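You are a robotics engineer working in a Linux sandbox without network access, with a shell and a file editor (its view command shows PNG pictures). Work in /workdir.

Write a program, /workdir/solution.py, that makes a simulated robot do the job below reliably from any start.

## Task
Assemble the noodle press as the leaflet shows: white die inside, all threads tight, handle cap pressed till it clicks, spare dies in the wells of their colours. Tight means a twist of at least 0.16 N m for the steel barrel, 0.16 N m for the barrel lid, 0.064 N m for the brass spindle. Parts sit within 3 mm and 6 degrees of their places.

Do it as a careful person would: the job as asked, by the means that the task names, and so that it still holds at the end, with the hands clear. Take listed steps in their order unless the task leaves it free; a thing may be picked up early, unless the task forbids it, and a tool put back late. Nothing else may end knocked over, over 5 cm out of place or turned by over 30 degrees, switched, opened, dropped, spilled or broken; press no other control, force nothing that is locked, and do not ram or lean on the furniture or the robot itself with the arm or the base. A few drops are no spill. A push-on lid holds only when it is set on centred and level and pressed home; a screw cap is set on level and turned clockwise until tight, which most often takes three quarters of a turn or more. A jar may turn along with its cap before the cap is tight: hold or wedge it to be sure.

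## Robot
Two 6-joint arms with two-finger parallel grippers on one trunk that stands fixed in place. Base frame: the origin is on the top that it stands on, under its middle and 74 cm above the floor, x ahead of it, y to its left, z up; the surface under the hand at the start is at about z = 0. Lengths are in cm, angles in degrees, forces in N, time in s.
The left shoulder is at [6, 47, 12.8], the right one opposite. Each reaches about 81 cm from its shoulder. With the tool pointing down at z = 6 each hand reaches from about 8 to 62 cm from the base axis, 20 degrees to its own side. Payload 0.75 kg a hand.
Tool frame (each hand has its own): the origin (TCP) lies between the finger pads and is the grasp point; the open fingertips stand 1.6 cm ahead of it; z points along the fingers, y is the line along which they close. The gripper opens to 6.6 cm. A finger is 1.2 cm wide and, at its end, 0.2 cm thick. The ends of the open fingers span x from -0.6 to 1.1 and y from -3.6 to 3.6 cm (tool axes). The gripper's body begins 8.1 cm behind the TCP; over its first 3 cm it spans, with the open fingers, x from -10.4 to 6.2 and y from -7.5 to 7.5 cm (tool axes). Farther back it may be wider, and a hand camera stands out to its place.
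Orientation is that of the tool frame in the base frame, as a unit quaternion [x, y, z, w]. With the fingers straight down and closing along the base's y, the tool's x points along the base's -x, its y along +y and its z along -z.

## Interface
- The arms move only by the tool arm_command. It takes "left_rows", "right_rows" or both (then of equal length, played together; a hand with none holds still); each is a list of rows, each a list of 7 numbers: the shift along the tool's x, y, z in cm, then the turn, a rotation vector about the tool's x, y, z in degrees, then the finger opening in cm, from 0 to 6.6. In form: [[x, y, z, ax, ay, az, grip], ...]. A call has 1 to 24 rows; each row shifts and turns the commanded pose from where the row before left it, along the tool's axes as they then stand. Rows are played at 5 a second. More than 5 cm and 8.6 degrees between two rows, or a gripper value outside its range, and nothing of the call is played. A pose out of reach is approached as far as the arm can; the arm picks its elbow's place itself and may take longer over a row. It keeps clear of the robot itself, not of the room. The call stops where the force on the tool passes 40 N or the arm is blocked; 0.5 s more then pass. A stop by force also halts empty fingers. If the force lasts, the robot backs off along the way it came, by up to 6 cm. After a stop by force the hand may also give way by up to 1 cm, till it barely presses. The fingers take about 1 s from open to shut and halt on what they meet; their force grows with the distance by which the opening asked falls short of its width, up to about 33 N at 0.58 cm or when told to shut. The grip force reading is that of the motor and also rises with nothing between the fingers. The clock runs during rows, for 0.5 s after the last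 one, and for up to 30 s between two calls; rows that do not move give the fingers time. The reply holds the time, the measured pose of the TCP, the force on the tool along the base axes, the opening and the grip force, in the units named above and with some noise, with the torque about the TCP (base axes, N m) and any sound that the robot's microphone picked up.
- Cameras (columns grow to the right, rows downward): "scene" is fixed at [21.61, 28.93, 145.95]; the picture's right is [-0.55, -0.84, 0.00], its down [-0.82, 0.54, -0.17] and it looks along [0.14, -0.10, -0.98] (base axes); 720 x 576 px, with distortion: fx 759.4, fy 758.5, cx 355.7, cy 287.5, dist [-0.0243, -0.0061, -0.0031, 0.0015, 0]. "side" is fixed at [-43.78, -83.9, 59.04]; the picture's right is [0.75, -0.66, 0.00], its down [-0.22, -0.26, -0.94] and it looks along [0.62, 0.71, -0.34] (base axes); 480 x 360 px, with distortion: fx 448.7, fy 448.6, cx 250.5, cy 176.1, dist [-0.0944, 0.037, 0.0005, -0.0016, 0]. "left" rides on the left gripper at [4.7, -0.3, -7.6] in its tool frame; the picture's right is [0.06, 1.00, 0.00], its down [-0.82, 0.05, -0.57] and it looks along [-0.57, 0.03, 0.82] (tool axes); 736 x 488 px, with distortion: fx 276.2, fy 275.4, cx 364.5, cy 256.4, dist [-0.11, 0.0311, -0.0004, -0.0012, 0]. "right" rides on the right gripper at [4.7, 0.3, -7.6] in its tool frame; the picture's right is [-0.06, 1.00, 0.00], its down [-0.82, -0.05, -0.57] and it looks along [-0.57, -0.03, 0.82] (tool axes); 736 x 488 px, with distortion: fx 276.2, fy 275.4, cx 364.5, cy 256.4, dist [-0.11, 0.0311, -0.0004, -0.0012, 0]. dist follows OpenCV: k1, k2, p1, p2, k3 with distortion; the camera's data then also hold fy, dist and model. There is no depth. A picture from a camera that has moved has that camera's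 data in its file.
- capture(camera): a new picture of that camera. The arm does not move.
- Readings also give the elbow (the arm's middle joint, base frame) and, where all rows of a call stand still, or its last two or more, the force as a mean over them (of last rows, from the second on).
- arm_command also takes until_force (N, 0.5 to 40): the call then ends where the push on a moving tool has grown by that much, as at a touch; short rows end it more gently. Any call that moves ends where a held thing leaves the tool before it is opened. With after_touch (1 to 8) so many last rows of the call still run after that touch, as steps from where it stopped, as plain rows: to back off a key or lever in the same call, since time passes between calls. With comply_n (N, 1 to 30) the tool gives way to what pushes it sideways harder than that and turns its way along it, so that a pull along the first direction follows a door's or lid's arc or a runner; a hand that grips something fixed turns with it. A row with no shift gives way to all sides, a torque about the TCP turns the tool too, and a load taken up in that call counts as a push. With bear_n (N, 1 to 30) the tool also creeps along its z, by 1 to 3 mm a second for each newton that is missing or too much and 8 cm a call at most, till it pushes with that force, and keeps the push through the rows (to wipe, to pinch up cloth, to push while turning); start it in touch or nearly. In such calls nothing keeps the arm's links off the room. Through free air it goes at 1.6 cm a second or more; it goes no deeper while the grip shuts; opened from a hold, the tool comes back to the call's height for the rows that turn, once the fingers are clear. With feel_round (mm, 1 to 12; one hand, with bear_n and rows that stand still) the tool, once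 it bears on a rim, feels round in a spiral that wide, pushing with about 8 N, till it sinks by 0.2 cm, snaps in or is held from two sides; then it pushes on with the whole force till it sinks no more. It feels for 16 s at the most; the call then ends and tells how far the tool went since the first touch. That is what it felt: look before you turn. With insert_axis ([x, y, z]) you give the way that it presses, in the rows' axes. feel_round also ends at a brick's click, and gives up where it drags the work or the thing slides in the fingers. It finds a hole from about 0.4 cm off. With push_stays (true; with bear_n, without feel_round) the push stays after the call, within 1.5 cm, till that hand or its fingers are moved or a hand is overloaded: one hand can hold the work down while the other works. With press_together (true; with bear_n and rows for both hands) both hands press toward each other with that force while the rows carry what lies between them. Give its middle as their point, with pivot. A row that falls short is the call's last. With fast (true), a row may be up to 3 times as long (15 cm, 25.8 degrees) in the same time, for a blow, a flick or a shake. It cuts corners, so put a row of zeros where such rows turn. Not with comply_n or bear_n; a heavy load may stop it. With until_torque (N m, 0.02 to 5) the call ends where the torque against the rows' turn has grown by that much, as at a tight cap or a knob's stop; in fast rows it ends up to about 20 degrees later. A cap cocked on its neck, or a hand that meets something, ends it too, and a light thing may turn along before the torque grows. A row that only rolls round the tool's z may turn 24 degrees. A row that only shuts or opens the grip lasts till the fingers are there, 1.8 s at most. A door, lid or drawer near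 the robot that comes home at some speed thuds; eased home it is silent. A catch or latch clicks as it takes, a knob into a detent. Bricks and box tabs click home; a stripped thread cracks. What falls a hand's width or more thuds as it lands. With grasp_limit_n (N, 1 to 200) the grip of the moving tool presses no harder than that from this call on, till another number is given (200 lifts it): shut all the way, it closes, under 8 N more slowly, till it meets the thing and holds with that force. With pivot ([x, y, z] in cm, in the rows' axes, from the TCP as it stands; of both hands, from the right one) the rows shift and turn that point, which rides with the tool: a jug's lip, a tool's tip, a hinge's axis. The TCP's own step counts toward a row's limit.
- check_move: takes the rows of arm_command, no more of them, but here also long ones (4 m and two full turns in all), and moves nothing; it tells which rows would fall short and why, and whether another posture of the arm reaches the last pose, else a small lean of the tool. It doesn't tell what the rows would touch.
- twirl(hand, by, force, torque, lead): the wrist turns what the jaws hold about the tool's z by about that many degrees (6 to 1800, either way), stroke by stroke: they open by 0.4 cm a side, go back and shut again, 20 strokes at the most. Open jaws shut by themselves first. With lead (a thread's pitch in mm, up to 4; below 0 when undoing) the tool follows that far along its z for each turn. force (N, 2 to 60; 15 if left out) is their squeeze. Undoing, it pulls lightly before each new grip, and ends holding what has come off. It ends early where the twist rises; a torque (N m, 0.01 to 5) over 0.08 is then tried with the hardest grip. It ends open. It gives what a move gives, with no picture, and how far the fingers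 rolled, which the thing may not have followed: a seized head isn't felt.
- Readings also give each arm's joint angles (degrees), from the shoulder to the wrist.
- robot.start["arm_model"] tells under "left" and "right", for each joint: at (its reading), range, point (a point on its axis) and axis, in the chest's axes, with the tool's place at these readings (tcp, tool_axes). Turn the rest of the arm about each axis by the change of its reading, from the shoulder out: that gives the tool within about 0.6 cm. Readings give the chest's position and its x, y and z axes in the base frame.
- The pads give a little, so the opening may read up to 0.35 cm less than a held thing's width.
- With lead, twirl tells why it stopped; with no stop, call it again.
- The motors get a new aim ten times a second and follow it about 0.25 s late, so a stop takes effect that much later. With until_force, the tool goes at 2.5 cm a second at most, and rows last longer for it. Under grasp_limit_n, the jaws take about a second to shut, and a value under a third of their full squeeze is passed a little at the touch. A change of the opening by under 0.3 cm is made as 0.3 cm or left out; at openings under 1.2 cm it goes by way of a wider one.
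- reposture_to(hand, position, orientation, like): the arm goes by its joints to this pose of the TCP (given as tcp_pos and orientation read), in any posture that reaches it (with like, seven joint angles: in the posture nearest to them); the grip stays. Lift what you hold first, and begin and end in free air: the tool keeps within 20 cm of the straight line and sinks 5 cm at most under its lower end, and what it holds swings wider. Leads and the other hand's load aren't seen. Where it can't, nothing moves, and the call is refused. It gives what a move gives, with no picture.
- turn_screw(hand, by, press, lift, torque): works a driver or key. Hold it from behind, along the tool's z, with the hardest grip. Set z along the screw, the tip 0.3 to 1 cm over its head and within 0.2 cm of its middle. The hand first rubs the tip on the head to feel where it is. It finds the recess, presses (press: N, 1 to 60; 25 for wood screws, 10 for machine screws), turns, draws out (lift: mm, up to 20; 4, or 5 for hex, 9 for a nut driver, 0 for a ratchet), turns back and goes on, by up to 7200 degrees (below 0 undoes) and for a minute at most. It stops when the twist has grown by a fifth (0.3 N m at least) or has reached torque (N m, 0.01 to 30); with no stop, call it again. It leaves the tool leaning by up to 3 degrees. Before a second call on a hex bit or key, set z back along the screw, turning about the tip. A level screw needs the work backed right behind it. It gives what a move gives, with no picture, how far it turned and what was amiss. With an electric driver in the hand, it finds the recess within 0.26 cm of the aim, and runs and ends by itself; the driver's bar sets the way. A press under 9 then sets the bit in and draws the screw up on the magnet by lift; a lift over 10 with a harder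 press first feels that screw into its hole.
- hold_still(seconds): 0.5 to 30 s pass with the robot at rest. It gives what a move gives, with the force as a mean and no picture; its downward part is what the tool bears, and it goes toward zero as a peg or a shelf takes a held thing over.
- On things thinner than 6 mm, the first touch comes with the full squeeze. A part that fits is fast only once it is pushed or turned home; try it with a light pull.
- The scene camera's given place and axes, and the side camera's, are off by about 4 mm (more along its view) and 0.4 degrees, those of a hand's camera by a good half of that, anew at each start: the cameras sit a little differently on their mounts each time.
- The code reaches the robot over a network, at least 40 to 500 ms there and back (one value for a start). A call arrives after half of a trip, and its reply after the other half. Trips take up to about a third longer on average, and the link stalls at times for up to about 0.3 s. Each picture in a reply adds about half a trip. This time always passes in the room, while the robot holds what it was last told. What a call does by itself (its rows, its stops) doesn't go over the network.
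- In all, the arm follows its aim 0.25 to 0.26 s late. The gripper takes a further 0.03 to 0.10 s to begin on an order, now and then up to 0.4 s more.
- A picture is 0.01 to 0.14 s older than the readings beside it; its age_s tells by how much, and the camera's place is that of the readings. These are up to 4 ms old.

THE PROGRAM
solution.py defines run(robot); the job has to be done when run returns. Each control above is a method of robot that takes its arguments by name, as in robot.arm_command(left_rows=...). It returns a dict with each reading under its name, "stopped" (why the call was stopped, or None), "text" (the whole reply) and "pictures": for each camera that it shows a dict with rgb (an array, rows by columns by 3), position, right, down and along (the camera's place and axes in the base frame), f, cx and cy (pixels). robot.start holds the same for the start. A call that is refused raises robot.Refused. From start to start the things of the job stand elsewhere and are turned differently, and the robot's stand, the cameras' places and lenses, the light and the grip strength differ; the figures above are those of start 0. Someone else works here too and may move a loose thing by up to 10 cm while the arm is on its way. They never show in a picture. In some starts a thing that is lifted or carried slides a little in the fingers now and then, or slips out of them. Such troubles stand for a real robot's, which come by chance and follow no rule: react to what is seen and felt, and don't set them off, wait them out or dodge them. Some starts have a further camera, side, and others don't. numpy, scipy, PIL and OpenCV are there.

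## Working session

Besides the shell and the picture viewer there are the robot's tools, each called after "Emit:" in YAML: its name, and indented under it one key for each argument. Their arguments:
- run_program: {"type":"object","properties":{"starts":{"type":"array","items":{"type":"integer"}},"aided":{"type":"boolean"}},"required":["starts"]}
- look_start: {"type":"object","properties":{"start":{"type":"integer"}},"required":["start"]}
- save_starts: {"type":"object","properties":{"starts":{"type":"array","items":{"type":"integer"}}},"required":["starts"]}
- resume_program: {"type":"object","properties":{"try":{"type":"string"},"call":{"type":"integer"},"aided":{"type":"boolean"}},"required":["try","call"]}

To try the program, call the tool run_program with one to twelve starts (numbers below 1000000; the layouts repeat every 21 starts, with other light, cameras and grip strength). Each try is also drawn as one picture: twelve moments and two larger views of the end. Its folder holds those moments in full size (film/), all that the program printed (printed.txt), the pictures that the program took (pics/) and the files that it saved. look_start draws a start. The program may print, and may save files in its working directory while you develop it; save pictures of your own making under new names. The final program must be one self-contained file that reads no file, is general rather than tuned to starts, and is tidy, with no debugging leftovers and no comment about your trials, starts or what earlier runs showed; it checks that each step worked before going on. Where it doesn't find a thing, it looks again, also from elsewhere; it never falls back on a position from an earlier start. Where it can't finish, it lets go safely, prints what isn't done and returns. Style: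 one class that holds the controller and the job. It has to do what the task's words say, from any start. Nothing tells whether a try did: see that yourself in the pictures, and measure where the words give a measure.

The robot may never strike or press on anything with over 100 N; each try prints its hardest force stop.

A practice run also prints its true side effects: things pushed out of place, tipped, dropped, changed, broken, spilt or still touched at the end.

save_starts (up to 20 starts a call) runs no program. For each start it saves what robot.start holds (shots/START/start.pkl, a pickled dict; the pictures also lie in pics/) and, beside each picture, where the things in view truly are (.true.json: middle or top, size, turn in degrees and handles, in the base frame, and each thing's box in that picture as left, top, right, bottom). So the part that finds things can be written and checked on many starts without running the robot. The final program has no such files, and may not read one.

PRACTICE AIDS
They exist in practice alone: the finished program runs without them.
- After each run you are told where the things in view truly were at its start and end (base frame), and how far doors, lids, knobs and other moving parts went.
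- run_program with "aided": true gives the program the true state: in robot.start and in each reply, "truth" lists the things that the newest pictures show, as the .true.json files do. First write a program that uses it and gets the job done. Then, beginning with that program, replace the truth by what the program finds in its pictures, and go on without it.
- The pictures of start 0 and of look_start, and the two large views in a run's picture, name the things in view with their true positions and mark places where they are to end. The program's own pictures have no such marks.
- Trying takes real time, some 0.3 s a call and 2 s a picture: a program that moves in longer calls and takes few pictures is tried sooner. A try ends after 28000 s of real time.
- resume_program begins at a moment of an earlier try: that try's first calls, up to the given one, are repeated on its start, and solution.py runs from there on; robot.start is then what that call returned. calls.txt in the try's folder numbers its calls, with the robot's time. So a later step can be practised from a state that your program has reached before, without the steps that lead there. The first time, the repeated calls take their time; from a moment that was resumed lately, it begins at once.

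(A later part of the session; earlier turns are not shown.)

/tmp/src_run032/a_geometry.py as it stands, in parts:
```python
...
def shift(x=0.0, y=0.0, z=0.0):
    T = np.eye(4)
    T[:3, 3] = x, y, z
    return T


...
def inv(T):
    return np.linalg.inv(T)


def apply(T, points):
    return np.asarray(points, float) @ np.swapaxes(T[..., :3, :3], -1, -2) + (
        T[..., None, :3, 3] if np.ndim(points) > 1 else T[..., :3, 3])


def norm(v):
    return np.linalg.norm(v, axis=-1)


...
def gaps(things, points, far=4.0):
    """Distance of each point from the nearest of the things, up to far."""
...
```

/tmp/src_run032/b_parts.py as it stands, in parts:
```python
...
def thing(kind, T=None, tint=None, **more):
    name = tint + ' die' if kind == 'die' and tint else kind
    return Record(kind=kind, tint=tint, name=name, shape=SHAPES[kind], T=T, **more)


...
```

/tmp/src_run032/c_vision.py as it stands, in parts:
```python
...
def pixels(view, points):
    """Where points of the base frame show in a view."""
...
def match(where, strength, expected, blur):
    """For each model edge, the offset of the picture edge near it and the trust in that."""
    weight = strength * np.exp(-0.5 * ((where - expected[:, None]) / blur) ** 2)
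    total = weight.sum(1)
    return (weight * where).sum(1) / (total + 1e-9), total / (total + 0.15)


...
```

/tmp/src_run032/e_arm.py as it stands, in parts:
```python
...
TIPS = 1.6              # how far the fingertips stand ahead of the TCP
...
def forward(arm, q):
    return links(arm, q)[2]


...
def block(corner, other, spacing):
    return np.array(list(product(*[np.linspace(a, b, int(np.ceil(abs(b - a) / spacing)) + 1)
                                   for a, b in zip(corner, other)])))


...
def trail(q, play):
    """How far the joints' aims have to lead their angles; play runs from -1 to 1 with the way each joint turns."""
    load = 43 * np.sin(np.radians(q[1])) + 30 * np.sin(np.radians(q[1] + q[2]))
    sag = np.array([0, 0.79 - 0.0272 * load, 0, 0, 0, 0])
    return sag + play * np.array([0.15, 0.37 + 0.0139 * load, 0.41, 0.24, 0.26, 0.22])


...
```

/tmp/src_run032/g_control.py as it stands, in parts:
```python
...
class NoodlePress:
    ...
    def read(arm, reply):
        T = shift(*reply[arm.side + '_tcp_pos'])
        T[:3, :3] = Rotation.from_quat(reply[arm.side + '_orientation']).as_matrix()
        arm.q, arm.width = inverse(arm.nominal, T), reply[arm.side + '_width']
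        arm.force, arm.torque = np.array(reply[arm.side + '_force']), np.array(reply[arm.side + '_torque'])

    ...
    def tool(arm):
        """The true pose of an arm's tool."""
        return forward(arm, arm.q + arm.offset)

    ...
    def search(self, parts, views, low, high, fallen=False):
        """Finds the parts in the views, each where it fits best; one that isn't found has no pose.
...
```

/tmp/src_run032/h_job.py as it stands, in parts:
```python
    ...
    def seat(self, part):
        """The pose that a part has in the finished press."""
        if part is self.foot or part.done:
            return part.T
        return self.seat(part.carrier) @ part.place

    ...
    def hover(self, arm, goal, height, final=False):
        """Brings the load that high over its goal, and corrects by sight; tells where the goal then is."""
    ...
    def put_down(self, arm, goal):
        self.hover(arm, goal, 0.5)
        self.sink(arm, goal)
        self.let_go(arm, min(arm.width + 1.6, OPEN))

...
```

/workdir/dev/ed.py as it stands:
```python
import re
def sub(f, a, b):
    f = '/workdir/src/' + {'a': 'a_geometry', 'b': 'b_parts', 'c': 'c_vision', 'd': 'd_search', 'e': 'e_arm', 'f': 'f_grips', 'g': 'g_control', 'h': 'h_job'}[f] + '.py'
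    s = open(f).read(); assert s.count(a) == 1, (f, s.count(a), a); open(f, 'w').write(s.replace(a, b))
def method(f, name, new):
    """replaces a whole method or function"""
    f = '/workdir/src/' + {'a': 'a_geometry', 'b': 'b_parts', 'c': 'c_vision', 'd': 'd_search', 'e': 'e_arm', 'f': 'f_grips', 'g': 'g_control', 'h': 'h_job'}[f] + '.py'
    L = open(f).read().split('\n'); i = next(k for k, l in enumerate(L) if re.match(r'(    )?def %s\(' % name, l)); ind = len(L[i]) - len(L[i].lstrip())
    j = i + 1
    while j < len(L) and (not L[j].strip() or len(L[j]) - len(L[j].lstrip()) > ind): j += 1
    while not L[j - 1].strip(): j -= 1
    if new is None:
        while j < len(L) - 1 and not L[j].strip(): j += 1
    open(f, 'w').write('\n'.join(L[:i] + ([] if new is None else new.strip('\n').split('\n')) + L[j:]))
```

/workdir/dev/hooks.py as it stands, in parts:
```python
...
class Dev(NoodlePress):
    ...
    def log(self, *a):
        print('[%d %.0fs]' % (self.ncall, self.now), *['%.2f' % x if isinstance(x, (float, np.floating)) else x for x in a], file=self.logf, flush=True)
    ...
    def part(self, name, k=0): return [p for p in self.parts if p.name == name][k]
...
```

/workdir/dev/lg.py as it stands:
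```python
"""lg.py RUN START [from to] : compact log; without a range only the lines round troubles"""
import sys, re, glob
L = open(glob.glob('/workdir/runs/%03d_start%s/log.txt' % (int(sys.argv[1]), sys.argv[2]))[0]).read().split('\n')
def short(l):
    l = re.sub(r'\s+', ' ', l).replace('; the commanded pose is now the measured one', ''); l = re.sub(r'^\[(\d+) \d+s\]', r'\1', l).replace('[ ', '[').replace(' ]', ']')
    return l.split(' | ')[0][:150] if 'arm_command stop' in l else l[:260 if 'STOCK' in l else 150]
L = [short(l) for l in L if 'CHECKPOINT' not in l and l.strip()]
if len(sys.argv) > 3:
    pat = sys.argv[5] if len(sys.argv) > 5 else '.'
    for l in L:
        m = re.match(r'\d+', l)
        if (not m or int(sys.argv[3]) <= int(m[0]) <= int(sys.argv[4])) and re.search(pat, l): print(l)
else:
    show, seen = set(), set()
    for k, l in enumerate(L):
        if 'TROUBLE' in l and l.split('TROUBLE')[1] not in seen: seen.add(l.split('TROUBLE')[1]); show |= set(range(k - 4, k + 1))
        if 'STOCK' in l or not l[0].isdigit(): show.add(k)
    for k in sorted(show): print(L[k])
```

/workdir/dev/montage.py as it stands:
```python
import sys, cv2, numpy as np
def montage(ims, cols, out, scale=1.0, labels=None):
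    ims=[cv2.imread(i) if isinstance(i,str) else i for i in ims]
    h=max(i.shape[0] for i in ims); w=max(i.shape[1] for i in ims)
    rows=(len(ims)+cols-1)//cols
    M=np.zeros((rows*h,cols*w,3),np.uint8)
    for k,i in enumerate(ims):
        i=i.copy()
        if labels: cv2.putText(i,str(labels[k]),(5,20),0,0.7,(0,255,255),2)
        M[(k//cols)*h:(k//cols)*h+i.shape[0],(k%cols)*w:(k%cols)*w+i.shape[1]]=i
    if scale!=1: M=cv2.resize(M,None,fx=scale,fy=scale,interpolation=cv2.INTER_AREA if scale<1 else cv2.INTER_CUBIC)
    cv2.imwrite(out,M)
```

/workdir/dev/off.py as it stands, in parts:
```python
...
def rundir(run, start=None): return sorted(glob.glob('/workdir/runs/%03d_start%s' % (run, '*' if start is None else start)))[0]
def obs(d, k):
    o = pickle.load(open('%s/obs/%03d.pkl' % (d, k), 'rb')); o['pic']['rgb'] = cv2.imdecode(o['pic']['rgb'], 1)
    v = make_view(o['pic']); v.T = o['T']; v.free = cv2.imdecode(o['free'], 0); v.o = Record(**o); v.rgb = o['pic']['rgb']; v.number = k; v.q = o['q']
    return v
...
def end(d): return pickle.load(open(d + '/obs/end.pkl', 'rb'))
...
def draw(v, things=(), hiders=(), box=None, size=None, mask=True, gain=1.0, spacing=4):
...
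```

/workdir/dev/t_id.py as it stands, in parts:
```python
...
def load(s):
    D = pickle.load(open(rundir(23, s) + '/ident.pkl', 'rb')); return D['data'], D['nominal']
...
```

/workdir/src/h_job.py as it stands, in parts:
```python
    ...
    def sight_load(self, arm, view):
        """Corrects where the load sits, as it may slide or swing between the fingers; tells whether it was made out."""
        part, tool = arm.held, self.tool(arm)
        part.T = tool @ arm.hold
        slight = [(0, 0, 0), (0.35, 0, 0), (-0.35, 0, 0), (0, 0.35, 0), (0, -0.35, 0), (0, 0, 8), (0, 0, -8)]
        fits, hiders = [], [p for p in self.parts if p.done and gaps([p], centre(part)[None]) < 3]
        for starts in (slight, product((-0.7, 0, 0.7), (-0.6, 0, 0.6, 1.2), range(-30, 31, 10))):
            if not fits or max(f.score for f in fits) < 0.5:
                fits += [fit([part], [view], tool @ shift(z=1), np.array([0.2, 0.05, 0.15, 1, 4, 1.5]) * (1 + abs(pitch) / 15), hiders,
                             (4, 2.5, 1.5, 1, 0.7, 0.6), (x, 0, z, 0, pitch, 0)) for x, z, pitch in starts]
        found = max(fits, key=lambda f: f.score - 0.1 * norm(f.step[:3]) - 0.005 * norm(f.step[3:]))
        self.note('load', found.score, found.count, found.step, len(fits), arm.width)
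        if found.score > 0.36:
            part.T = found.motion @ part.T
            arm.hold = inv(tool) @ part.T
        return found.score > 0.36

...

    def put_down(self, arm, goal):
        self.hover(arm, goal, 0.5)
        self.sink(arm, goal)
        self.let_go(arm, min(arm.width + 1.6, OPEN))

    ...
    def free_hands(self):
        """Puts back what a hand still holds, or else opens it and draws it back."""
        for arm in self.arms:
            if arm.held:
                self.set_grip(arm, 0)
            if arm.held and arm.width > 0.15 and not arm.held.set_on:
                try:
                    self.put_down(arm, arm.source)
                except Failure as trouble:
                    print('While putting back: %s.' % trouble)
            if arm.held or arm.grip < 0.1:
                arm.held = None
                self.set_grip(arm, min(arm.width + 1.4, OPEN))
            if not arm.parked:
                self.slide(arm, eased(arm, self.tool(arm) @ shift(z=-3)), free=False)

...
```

```bash
cd /workdir/dev; cat > /tmp/pil.py <<'E'
from off import *
import re
ims=[]
for s,c0,c1,ck in ((12145,130,136,107),(2050,129,135,110)):
    rd=rundir(32,s); d=Dev(None,rd+'/ck_%d.pkl'%ck,log=False); e=end(rd); p=d.parts[1]; seat=d.seat(p)
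    for m in e['moves']:
        if c0<=m['call']<=c1:
            T=forward(d.left,m['q']+d.left.offset); G=forward(d.left,m['goal']+d.left.offset)
            print(s,m['call'],'tip',apply(inv(seat),apply(T,[0.25,0,TIPS])),'goal',apply(inv(seat),apply(G,[0.25,0,TIPS])),'y',T[:3,1],'z',T[:3,2],'elbow %.0f'%m['q'][2],m['force'])
    L=open(rd+'/log.txt').read()
    for c,k in re.findall(r'\[(\d+) \d+s\] view (\d+)',L):
        if c0<=int(c)<=c1+4:
            v=obs(rd,int(k)); uv=pixels(v,apply(seat,[0,0,2.5]))
            ims.append(draw(v,[],box=(*uv,130),size=400,mask=False,gain=1.3))
cv2.imwrite('/workdir/out/m.png',np.vstack([np.hstack(ims[:3]),np.hstack(ims[3:6])]))
E
PYTHONPATH=.:$PYTHONPATH python3 /tmp/pil.py; grep -n "^13[3-6]" ../runs/032_start12145/calls.txt | cut -c1-260
```

```text
12145 130 tip [ 0.14 -0.14  4.16] goal [ 0.15 -0.19  4.3 ] y [ 0.88  0.48 -0.01] z [ 0.11 -0.23 -0.97] elbow 23 [ 0.   1.  -2.2]
12145 131 tip [ 0.13 -0.16  4.08] goal [ 0.15 -0.19  4.  ] y [ 0.87  0.49 -0.01] z [ 0.11 -0.23 -0.97] elbow 23 [-0.8  1.9 -1.5]
12145 132 tip [ 0.17 -0.16  4.28] goal [ 0.15 -0.19  3.7 ] y [ 0.87  0.49 -0.01] z [ 0.12 -0.23 -0.97] elbow 23 [0.  0.1 1.8]
12145 134 tip [ 0.2  -0.19  4.82] goal [ 0.24 -0.2   4.26] y [ 0.87  0.49 -0.01] z [ 0.12 -0.23 -0.97] elbow 22 [-0.6  1.   0.9]
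12145 136 tip [-0.27  0.82  9.43] goal [-0.28  0.8   8.91] y [ 0.87  0.49 -0.01] z [ 0.13 -0.24 -0.96] elbow 21 [0.1 0.6 0. ]
2050 129 tip [ 0.12 -0.09  3.97] goal [ 0.12 -0.21  3.94] y [ 1.   -0.    0.01] z [ 0.01 -0.25 -0.97] elbow 46 [-2.8  2.8 -2.8]
2050 130 tip [ 0.14 -0.1   3.81] goal [ 0.12 -0.21  3.64] y [ 1.   -0.    0.01] z [ 0.01 -0.25 -0.97] elbow 47 [-1.4  0.4 -1.3]
2050 131 tip [ 0.15 -0.21  3.8 ] goal [ 0.12 -0.21  3.34] y [ 1.   -0.    0.01] z [ 0.01 -0.26 -0.97] elbow 47 [ 1.9 -1.4  6.7]
2050 133 tip [ 0.14 -0.19  3.91] goal [ 0.23 -0.28  3.8 ] y [ 1.   -0.01  0.02] z [ 0.01 -0.25 -0.97] elbow 47 [-1.3  0.5  0.4]
2050 135 tip [0.11 1.01 8.06] goal [0.11 0.97 8.27] y [ 1.   -0.    0.02] z [ 0.02 -0.25 -0.97] elbow 45 [ 2.9 -3.6  0.6]
133:133 352.9 s capture
134:134 354.8 s arm_command
135:135 356.3 s arm_command
136:136 359.1 s arm_command
```

View /workdir/out/m.png

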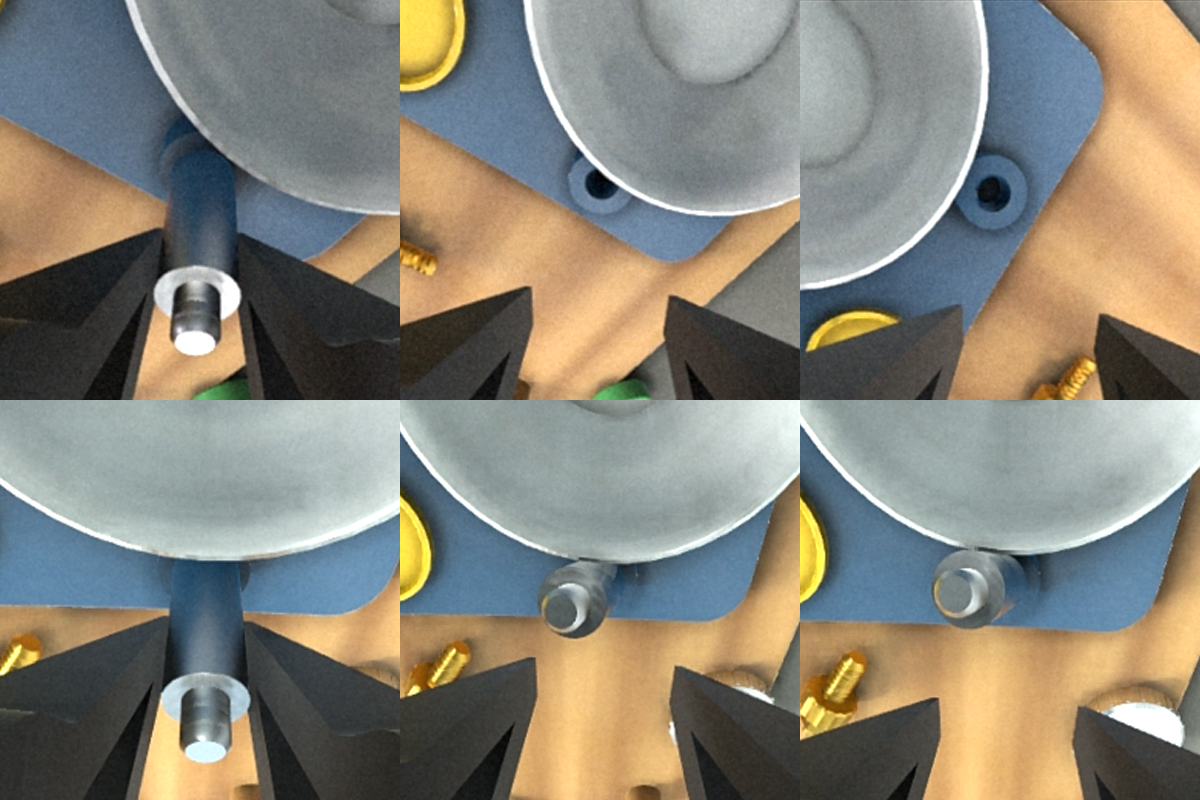

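```bash
cd /workdir/dev; cat > /tmp/rel.py <<'E'
from off import *
import re
rows=[]
for rd in sorted(glob.glob('/workdir/runs/029_*')+glob.glob('/workdir/runs/03[02]_*')):
    L=open(rd+'/log.txt').read().split('\n'); e=end(rd); A={a.side:a for a in e['arms']}; M={m['call']:m for m in e['moves']}
    name=None
    for i,l in enumerate(L):
        m=re.search(r'MOUNT (.*)',l)
        if m: name=m.group(1)
        m=re.match(r'\[(\d+) \d+s\] seated \[(.*)\]',l)
        if m and name in ('pillar','red die','green die','yellow die','bowl','bridge','white die','handle','cap'):
            c=int(m.group(1)); err=np.array(m.group(2).split(),float)
            if c-1 not in M or c+1 not in M or c+2 in M: continue
            a=A[M[c-1]['side']]; T0,T1=(apply(forward(a,M[k]['q']+a.offset),[0,0,TIPS]) for k in (c-1,c+1))
            nxt=next((x for x in L[i+1:] if 'MOUNT' in x or 'TROUBLE' in x),'')
            rows.append((name.split()[-1] if name!='white die' else 'white','not sit' in nxt,err[2],norm(err[:2]),(T1-T0)[2],norm((T1-T0)[:2]),M[c-1]['q'][2],M[c-1]['force'][2],rd.split('start')[1],c))
for kind in sorted({r[0] for r in rows}):
    R=np.array([r[1:8] for r in rows if r[0]==kind],float); ok=R[R[:,0]==0]
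    print(kind,len(ok),'ok: h,lat,rise,side mean',ok[:,1:5].mean(0),'sd',ok[:,1:5].std(0),'max h+rise',np.sort(ok[:,1]+ok[:,3])[-4:])
    for r in rows:
        if r[0]==kind and r[1]: print('   BAD',np.array(r[2:8]),r[8:])
E
PYTHONPATH=.:$PYTHONPATH python3 /tmp/rel.py;  python3 lg.py 032 8104 250 9999 | awk '/MOUNT bridge/{exit} 1' | grep 'grip\|load\|seated\|TROUBLE\|find\|askew\| in \|relay' | cut -c1-125 | head -34
```

```text
bowl 34 ok: h,lat,rise,side mean [0.06 0.12 0.03 0.03] sd [0.03 0.06 0.07 0.04] max h+rise [0.13 0.14 0.34 0.36]
bridge 32 ok: h,lat,rise,side mean [0.05 0.08 0.03 0.03] sd [0.03 0.04 0.05 0.03] max h+rise [0.16 0.16 0.18 0.27]
cap 32 ok: h,lat,rise,side mean [-0.05  0.11  0.08  0.05] sd [0.07 0.05 0.15 0.03] max h+rise [0.22 0.22 0.24 0.78]
die 96 ok: h,lat,rise,side mean [0.03 0.13 0.09 0.05] sd [0.11 0.07 0.2  0.08] max h+rise [0.89 0.97 1.11 1.22]
   BAD [ 0.2   0.33  0.69  0.26 40.7  -1.3 ] ('16', 990)
   BAD [ 0.18  0.22  0.53  0.23 36.27  0.5 ] ('17', 902)
   BAD [ 0.1   0.31  0.03  0.03 82.96  5.2 ] ('17', 1038)
   BAD [ 0.18  0.31  0.69  0.26 20.35  1.8 ] ('25', 750)
   BAD [ 0.27  0.34  0.66  0.39 56.24  6.3 ] ('26', 1046)
   BAD [-0.06  0.09  0.34  0.11 34.62  1.2 ] ('28', 893)
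   BAD [-0.04  0.13  0.25  0.03 36.44  2.4 ] ('43', 839)
   BAD [ 0.12  0.16  0.    0.01 37.62  2.7 ] ('46', 846)
   BAD [  0.24   0.27   0.01   0.02 102.33   5.6 ] ('48', 748)
   BAD [ 0.19  0.18  0.02  0.04 89.68  3.3 ] ('48', 780)
   BAD [ 0.18  0.38  1.15  0.26 24.18  5.9 ] ('49', 954)
   BAD [ 0.18  0.32  0.33  0.3  32.17 -1.3 ] ('52', 841)
   BAD [ 0.23  0.2   0.95  0.37 37.61  2.4 ] ('11135', 1016)
   BAD [ 0.28  0.24  0.99  0.42 37.83  1.7 ] ('11135', 1057)
   BAD [ 0.22  0.19  0.91  0.18 19.66  6.7 ] ('4068', 813)
   BAD [ 0.06  0.11  0.48  0.21 37.4   1.6 ] ('4068', 906)
   BAD [ 0.09  0.4   0.67  0.26 35.96  0.8 ] ('5077', 952)
   BAD [ 0.1   0.11  0.    0.01 83.71  5.2 ] ('9113', 832)
handle 32 ok: h,lat,rise,side mean [0.09 0.07 0.04 0.04] sd [0.04 0.04 0.1  0.03] max h+rise [0.17 0.17 0.19 0.79]
pillar 66 ok: h,lat,rise,side mean [0.02 0.07 0.03 0.02] sd [0.05 0.03 0.1  0.02] max h+rise [0.23 0.24 0.3  0.73]
   BAD [ 0.18  0.08  0.53  0.05 23.1   1.8 ] ('12145', 133)
   BAD [ 0.01  0.07  0.1   0.02 47.23  6.7 ] ('2050', 132)
   BAD [ 0.07  0.05 -0.01  0.01 48.84  4.4 ] ('8104', 291)
   BAD [-0.    0.09  0.42  0.01 42.71  5.2 ] ('8104', 373)
white 32 ok: h,lat,rise,side mean [0.19 0.12 0.06 0.04] sd [0.09 0.07 0.1  0.03] max h+rise [0.38 0.4  0.55 0.68]
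254 grip pillar -0.11 [0.18 0.03 -0.07 -0.01 0.18 -0.14]
258 load 0.60 130 [-0.09 -0.01 0.27 0.35 0.87 -0.78] 7 1.69
276 grip pillar -0.11 [0.06 0.11 -0.1 0.05 -0.03 0.04]
279 load 0.70 96 [0.02 -0.01 0.01 0.56 0.39 -0.39] 7 1.69
290 in -0.02
291 load 0.67 104 [-0. -0. -0.03 -0.03 3.82 0.01] 7 1.69
291 seated [-0.05 0.01 0.07 0.08 3.3 0.07]
302 askew pillar 0.34 [-0.3 0.39 -0.3 15.88 -5.9 0.3]
302 TROUBLE the pillar does not sit in its place
310 askew pillar 0.32 [-0.43 0.15 0.4 -0.23 2.53 -0.01]
326 find pillar 7 0.65 (array([41.14, -6.26, 1.97]), np.float64(89.31514673465085))
326 relay 1.88 right [26. -6. 1.2]
334 grip pillar -0.11 [0.14 0.14 -0.16 -0.17 -0.14 -0.08]
338 load 0.69 129 [0.07 -0.07 -0.01 -0.01 0.61 0.32] 7 1.69
356 grip pillar -0.11 [0.14 0.05 0.07 0.09 0.45 -0.03]
359 load 0.69 97 [-0.05 -0.01 0.05 1.1 0.51 -0.71] 7 1.69
372 in -0.02
373 load 0.64 80 [-0.01 0. -0.01 0.04 1.64 -0.02] 7 1.69
373 seated [0.05 0.08 -0. 0.06 1.35 0.1]
383 askew pillar 0.70 [-0.02 0.22 0.56 19.31 0.93 -0.95]
383 TROUBLE the pillar does not sit in its place
391 askew pillar 0.73 [-0.01 0.19 0.53 19.16 0.87 -0.94]
404 grip pillar -0.11 [0.01 0.01 0.03 0.14 0.33 -0.05]
407 load 0.71 114 [0.15 -0.01 0.2 0.3 -1.11 -0.47] 7 1.69
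419 in 0.01
420 load 0.67 89 [-0.01 0. 0.02 0.24 3.4 -0.32] 7 1.69
420 seated [0.02 0.08 0.04 -0.28 2.72 0.29]
424 relay 1.77 left [26. 37.5 1.2]
436 grip pillar -0.11 [0.16 -0.03 0. 0.06 0.46 -0.13]
440 load 0.78 76 [-0.01 -0.01 -0.06 -0.1 0.62 -0.48] 7 1.69
454 grip pillar -0.11 [0.03 0.05 0.05 0.06 0.17 0.23]
457 load 0.65 73 [0.05 -0.01 0.01 0.12 0.25 -0.03] 7 1.69
469 in -0.00
470 load 0.71 73 [0.01 -0. -0.02 -0.78 -0.26 -0.02] 7 1.69Traceback (most recent call last):
  File "/workdir/dev/lg.py", line 12, in <module>
    if (not m or int(sys.argv[3]) <= int(m[0]) <= int(sys.argv[4])) and re.search(pat, l): print(l)
                                                                                           ~~~~~^^^
BrokenPipeError: [Errno 32] Broken pipe
```

```bash
cd /workdir/dev; cat > /tmp/rel2.py <<'E'
from off import *
for run,s,c0,c1 in ((32,12145,125,137),(32,11135,1007,1020),(30,49,947,958)):
    rd=rundir(run,s); e=end(rd); A={a.side:a for a in e['arms']}
    print(s,'call  dz_goal dz_is | goal-start(j1,j2,j4)  moved  | aim-q-sag | force')
    for m in e['moves']:
        if c0<=m['call']<=c1:
            a=A[m['side']]; z=lambda q:forward(a,q+a.offset)[2,3]; J=[1,2,4]
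            print(m['call'],m['side'][0],'%5.2f %5.2f'%(z(m['goal'])-z(m['start']),z(m['q'])-z(m['start'])),(m['goal']-m['start'])[J],(m['q']-m['start'])[J],(m['aim']-m['q']-trail(m['q'],0))[J],m['force'][2], m['q'][J].round())
E
PYTHONPATH=.:$PYTHONPATH python3 /tmp/rel2.py
```

```text
12145 call  dz_goal dz_is | goal-start(j1,j2,j4)  moved  | aim-q-sag | force
125 l  0.67  0.77 [-1.21  1.2  -0.92] [-1.7   1.98 -1.37] [ 0.38 -0.62  0.36] -2.1 [64. 20. 82.]
126 l -0.30 -0.07 [ 0.36 -0.14 -0.07] [-0.26  0.67 -0.61] [ 0.59 -0.75  0.51] -2.5 [64. 20. 82.]
127 l -0.53 -0.64 [ 0.45  0.09 -0.18] [ 0.47  0.22 -0.06] [-0.   -0.17 -0.1 ] -0.1 [64. 21. 82.]
128 l -0.19 -0.44 [-0.16  0.71 -0.82] [ 0.28  0.28 -0.46] [-0.45  0.44 -0.37] -1.1 [64. 21. 81.]
129 l -0.05 -0.49 [-0.56  1.23 -1.04] [-0.45  1.79 -1.38] [-0.13 -0.52  0.31] -0.1 [64. 23. 80.]
130 l  0.14  0.01 [-0.21  0.19 -0.33] [-0.16  0.32 -0.34] [-0.03 -0.17  0.03] -2.2 [64. 23. 79.]
131 l -0.17 -0.08 [-0.12  0.58 -0.63] [-0.16  0.48 -0.44] [ 0.05  0.1  -0.2 ] -1.5 [64. 23. 79.]
132 l -0.39  0.20 [-0.02  0.79 -0.82] [-0.03 -0.3   0.23] [ 0.04  1.05 -1.04] 1.8 [64. 23. 79.]
134 l  0.00  0.55 [-0.  0. -0.] [-0.06 -0.93  0.93] [ 0.09  0.88 -0.91] 0.9 [64. 22. 80.]
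136 l  4.34  4.86 [-3.56 -1.55  5.11] [-4.28 -1.08  4.8 ] [ 0.59 -0.36  0.24] 0.0 [60. 21. 84.]
11135 call  dz_goal dz_is | goal-start(j1,j2,j4)  moved  | aim-q-sag | force
1007 r  0.00 -0.12 [ 0.05 -0.16 -0.07] [ 0.19 -0.12 -0.38] [-0.13 -0.02  0.26] -0.7 [60. 36. 80.]
1008 r  0.00  0.04 [-0.09  0.11  0.12] [-0.06 -0.01  0.08] [-0.03  0.12  0.04] 0.3 [60. 36. 80.]
1009 r -0.00  0.30 [-0.04  0.08  0.1 ] [-0.08 -0.43  0.76] [ 0.05  0.41 -0.54] -0.6 [60. 36. 81.]
1010 r -0.00  0.00 [-0.07  0.13 -0.2 ] [ 0.09 -0.17  0.13] [-0.15  0.27 -0.29] -0.4 [60. 36. 81.]
1011 r  0.00 -0.51 [-0.16  0.29 -0.33] [-0.07  1.12 -1.13] [-0.09 -0.68  0.67] 0.4 [60. 37. 80.]
1012 r -0.30 -0.33 [ 0.22  0.16 -0.41] [ 0.01  0.67 -0.6 ] [ 0.19 -0.49  0.18] 6.2 [60. 38. 80.]
1013 r -0.27  0.35 [ 0.33 -0.17 -0.25] [ 0.02 -0.73  0.15] [ 0.3   0.58 -0.39] -0.6 [60. 37. 80.]
1014 r -0.63 -0.35 [ 0.32  0.56 -0.4 ] [ 0.02  0.65 -0.13] [ 0.31 -0.12 -0.25] 2.1 [60. 38. 80.]
1015 r -0.57 -0.02 [ 0.42  0.24 -0.7 ] [ 0.01  0.05 -0.03] [ 0.41  0.19 -0.67] 2.4 [60. 38. 80.]
1017 r  0.00  0.98 [-0.  0.  0.] [-0.86 -0.19  0.25] [ 0.84  0.21 -0.25] -1.6 [60. 36. 80.]
1019 r  4.23  4.61 [-1.35 -5.55  7.02] [-1.84 -5.38  7.22] [ 0.41 -0.16 -0.16] -0.6 [58. 30. 88.]
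1020 r -1.75 -1.84 [-2.67  7.26 -7.12] [-2.95  7.98 -7.59] [ 0.23 -0.62  0.41] -0.7 [55. 38. 80.]
49 call  dz_goal dz_is | goal-start(j1,j2,j4)  moved  | aim-q-sag | force
947 r -0.30 -0.15 [ 0.16  0.26 -0.4 ] [ 0.19 -0.08 -0.03] [-0.05  0.4  -0.4 ] -0.6 [67. 23. 74.]
948 r -0.45 -0.42 [-0.    0.87 -0.91] [-0.1   0.99 -0.88] [ 0.08 -0.1  -0.04] 0.2 [67. 24. 73.]
949 r -0.33 -0.02 [ 0.13  0.38 -0.57] [ 0.17 -0.28  0.04] [-0.03  0.66 -0.62] 5.0 [67. 24. 73.]
950 r -0.61  0.33 [ 0.01  1.14 -1.14] [-0.29  0.03 -0.24] [ 0.31  1.09 -0.9 ] 3.0 [66. 24. 73.]
951 r -0.94 -0.20 [ 0.3   1.11 -0.9 ] [-0.13  0.61 -0.4 ] [ 0.41  0.53 -0.51] 7.5 [66. 25. 72.]
952 r -0.79  0.57 [ 0.44  0.57 -0.58] [-0.04 -0.9   0.37] [ 0.46  1.49 -0.95] -1.4 [66. 24. 73.]
953 r -1.35 -0.45 [ 0.47  1.47 -0.95] [ 0.22  0.35 -0.17] [ 0.26  1.11 -0.79] 5.9 [66. 24. 73.]
955 r  0.00  1.20 [0. 0. 0.] [-0.47 -1.23  0.95] [ 0.47  1.2  -0.93] -1.8 [66. 23. 73.]
957 r  4.29  4.11 [-4.97  1.31  3.69] [-4.95  1.59  3.64] [-0.   -0.27  0.06] 1.7 [61. 24. 77.]
958 r -1.23 -0.90 [-0.83  3.48  1.36] [-0.95  3.11  1.85] [ 0.12  0.29 -0.4 ] -2.2 [60. 27. 79.]
```

```bash
cd /workdir/dev; cat > /tmp/x.py <<'E'
from ed import *
sub('h','''        part, tool = arm.held, self.tool(arm)
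        part.T = tool @ arm.hold
''','''        part, tool = arm.held, self.tool(arm)
        part.T = tool @ arm.hold
        pads = apply(tool, block((0.3, -arm.width / 2, 0.4), (0.3, arm.width / 2, TIPS), max(arm.width, 0.01)))
        while gaps([part], pads).min() < -0.3:      # the fingers have closed further, on a thinner place
            part.T = shift(z=-0.2) @ part.T
            arm.hold = inv(tool) @ part.T
''')
sub('h','''    def put_down(self, arm, goal):
        self.hover(arm, goal, 0.5)''','''    def put_down(self, arm, goal, height=0.5):
        self.hover(arm, goal, height)''')
sub('h',"self.put_down(arm, arm.source)","self.put_down(arm, arm.source, 3)")
E
PYTHONPATH=.:$PYTHONPATH python3 /tmp/x.py
cat > /tmp/pad.py <<'E'
from off import *
import collections
worst=collections.defaultdict(list)
for rd in sorted(glob.glob('/workdir/runs/03[02]_*')):
    for f in sorted(glob.glob(rd+'/obs/[0-9][0-9][0-9].pkl')):
        o=pickle.load(open(f,'rb'))
        if o['held']:
            p=thing(o['held'].split()[-1],o['tool']@o['hold']); w=o['width']
            pads=apply(o['tool'],block((0.3,-w/2,0.4),(0.3,w/2,TIPS),max(w,0.01)))
            worst[p.kind].append((round(float(gaps([p],pads).min()),2),rd.split('start')[1],o['call']))
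for k,v in worst.items(): print(k,len(v),sorted(v)[:3], [x[0] for x in sorted(v)[3:12]])
E
PYTHONPATH=.:$PYTHONPATH python3 /tmp/pad.py
```

```text
spindle 74 [(-0.12, '6086', 501), (-0.08, '10130', 536), (-0.08, '3059', 508)] [-0.08, -0.08, -0.08, -0.07, -0.06, -0.06, -0.06, -0.05, -0.05]
bowl 48 [(-0.15, '48', 103), (-0.15, '5077', 119), (-0.14, '2050', 106)] [-0.14, -0.14, -0.14, -0.14, -0.14, -0.13, -0.12, -0.12, -0.12]
pillar 112 [(-0.6, '8104', 215), (-0.56, '8104', 219), (-0.55, '8104', 175)] [-0.55, -0.54, -0.47, -0.45, -0.17, -0.15, -0.14, -0.13, -0.12]
bridge 46 [(-0.07, '46', 177), (-0.04, '44', 165), (-0.04, '51', 178)] [-0.04, -0.03, -0.03, -0.03, -0.03, -0.03, -0.02, -0.02, -0.02]
die 222 [(-0.34, '51', 243), (-0.25, '51', 224), (-0.25, '9113', 802)] [-0.24, -0.24, -0.23, -0.23, -0.23, -0.23, -0.23, -0.21, -0.2]
barrel 46 [(-0.11, '2050', 306), (-0.11, '46', 231), (-0.1, '51', 355)] [-0.1, -0.08, -0.08, -0.08, -0.07, -0.07, -0.07, -0.06, -0.06]
piston 46 [(-0.14, '46', 331), (-0.14, '51', 450), (-0.12, '2050', 404)] [-0.11, -0.11, -0.1, -0.1, -0.1, -0.1, -0.09, -0.09, -0.09]
lid 64 [(-0.15, '46', 351), (-0.1, '51', 472), (-0.09, '44', 374)] [-0.09, -0.08, -0.08, -0.08, -0.08, -0.08, -0.07, -0.07, -0.07]
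handle 68 [(-0.09, '46', 693), (-0.06, '51', 793), (-0.05, '2050', 783)] [-0.04, -0.04, -0.03, -0.03, -0.03, -0.03, -0.02, -0.02, -0.02]
cap 59 [(-0.17, '46', 740), (-0.12, '3059', 724), (-0.12, '5077', 859)] [-0.12, -0.12, -0.12, -0.11, -0.1, -0.1, -0.1, -0.09, -0.09]
```

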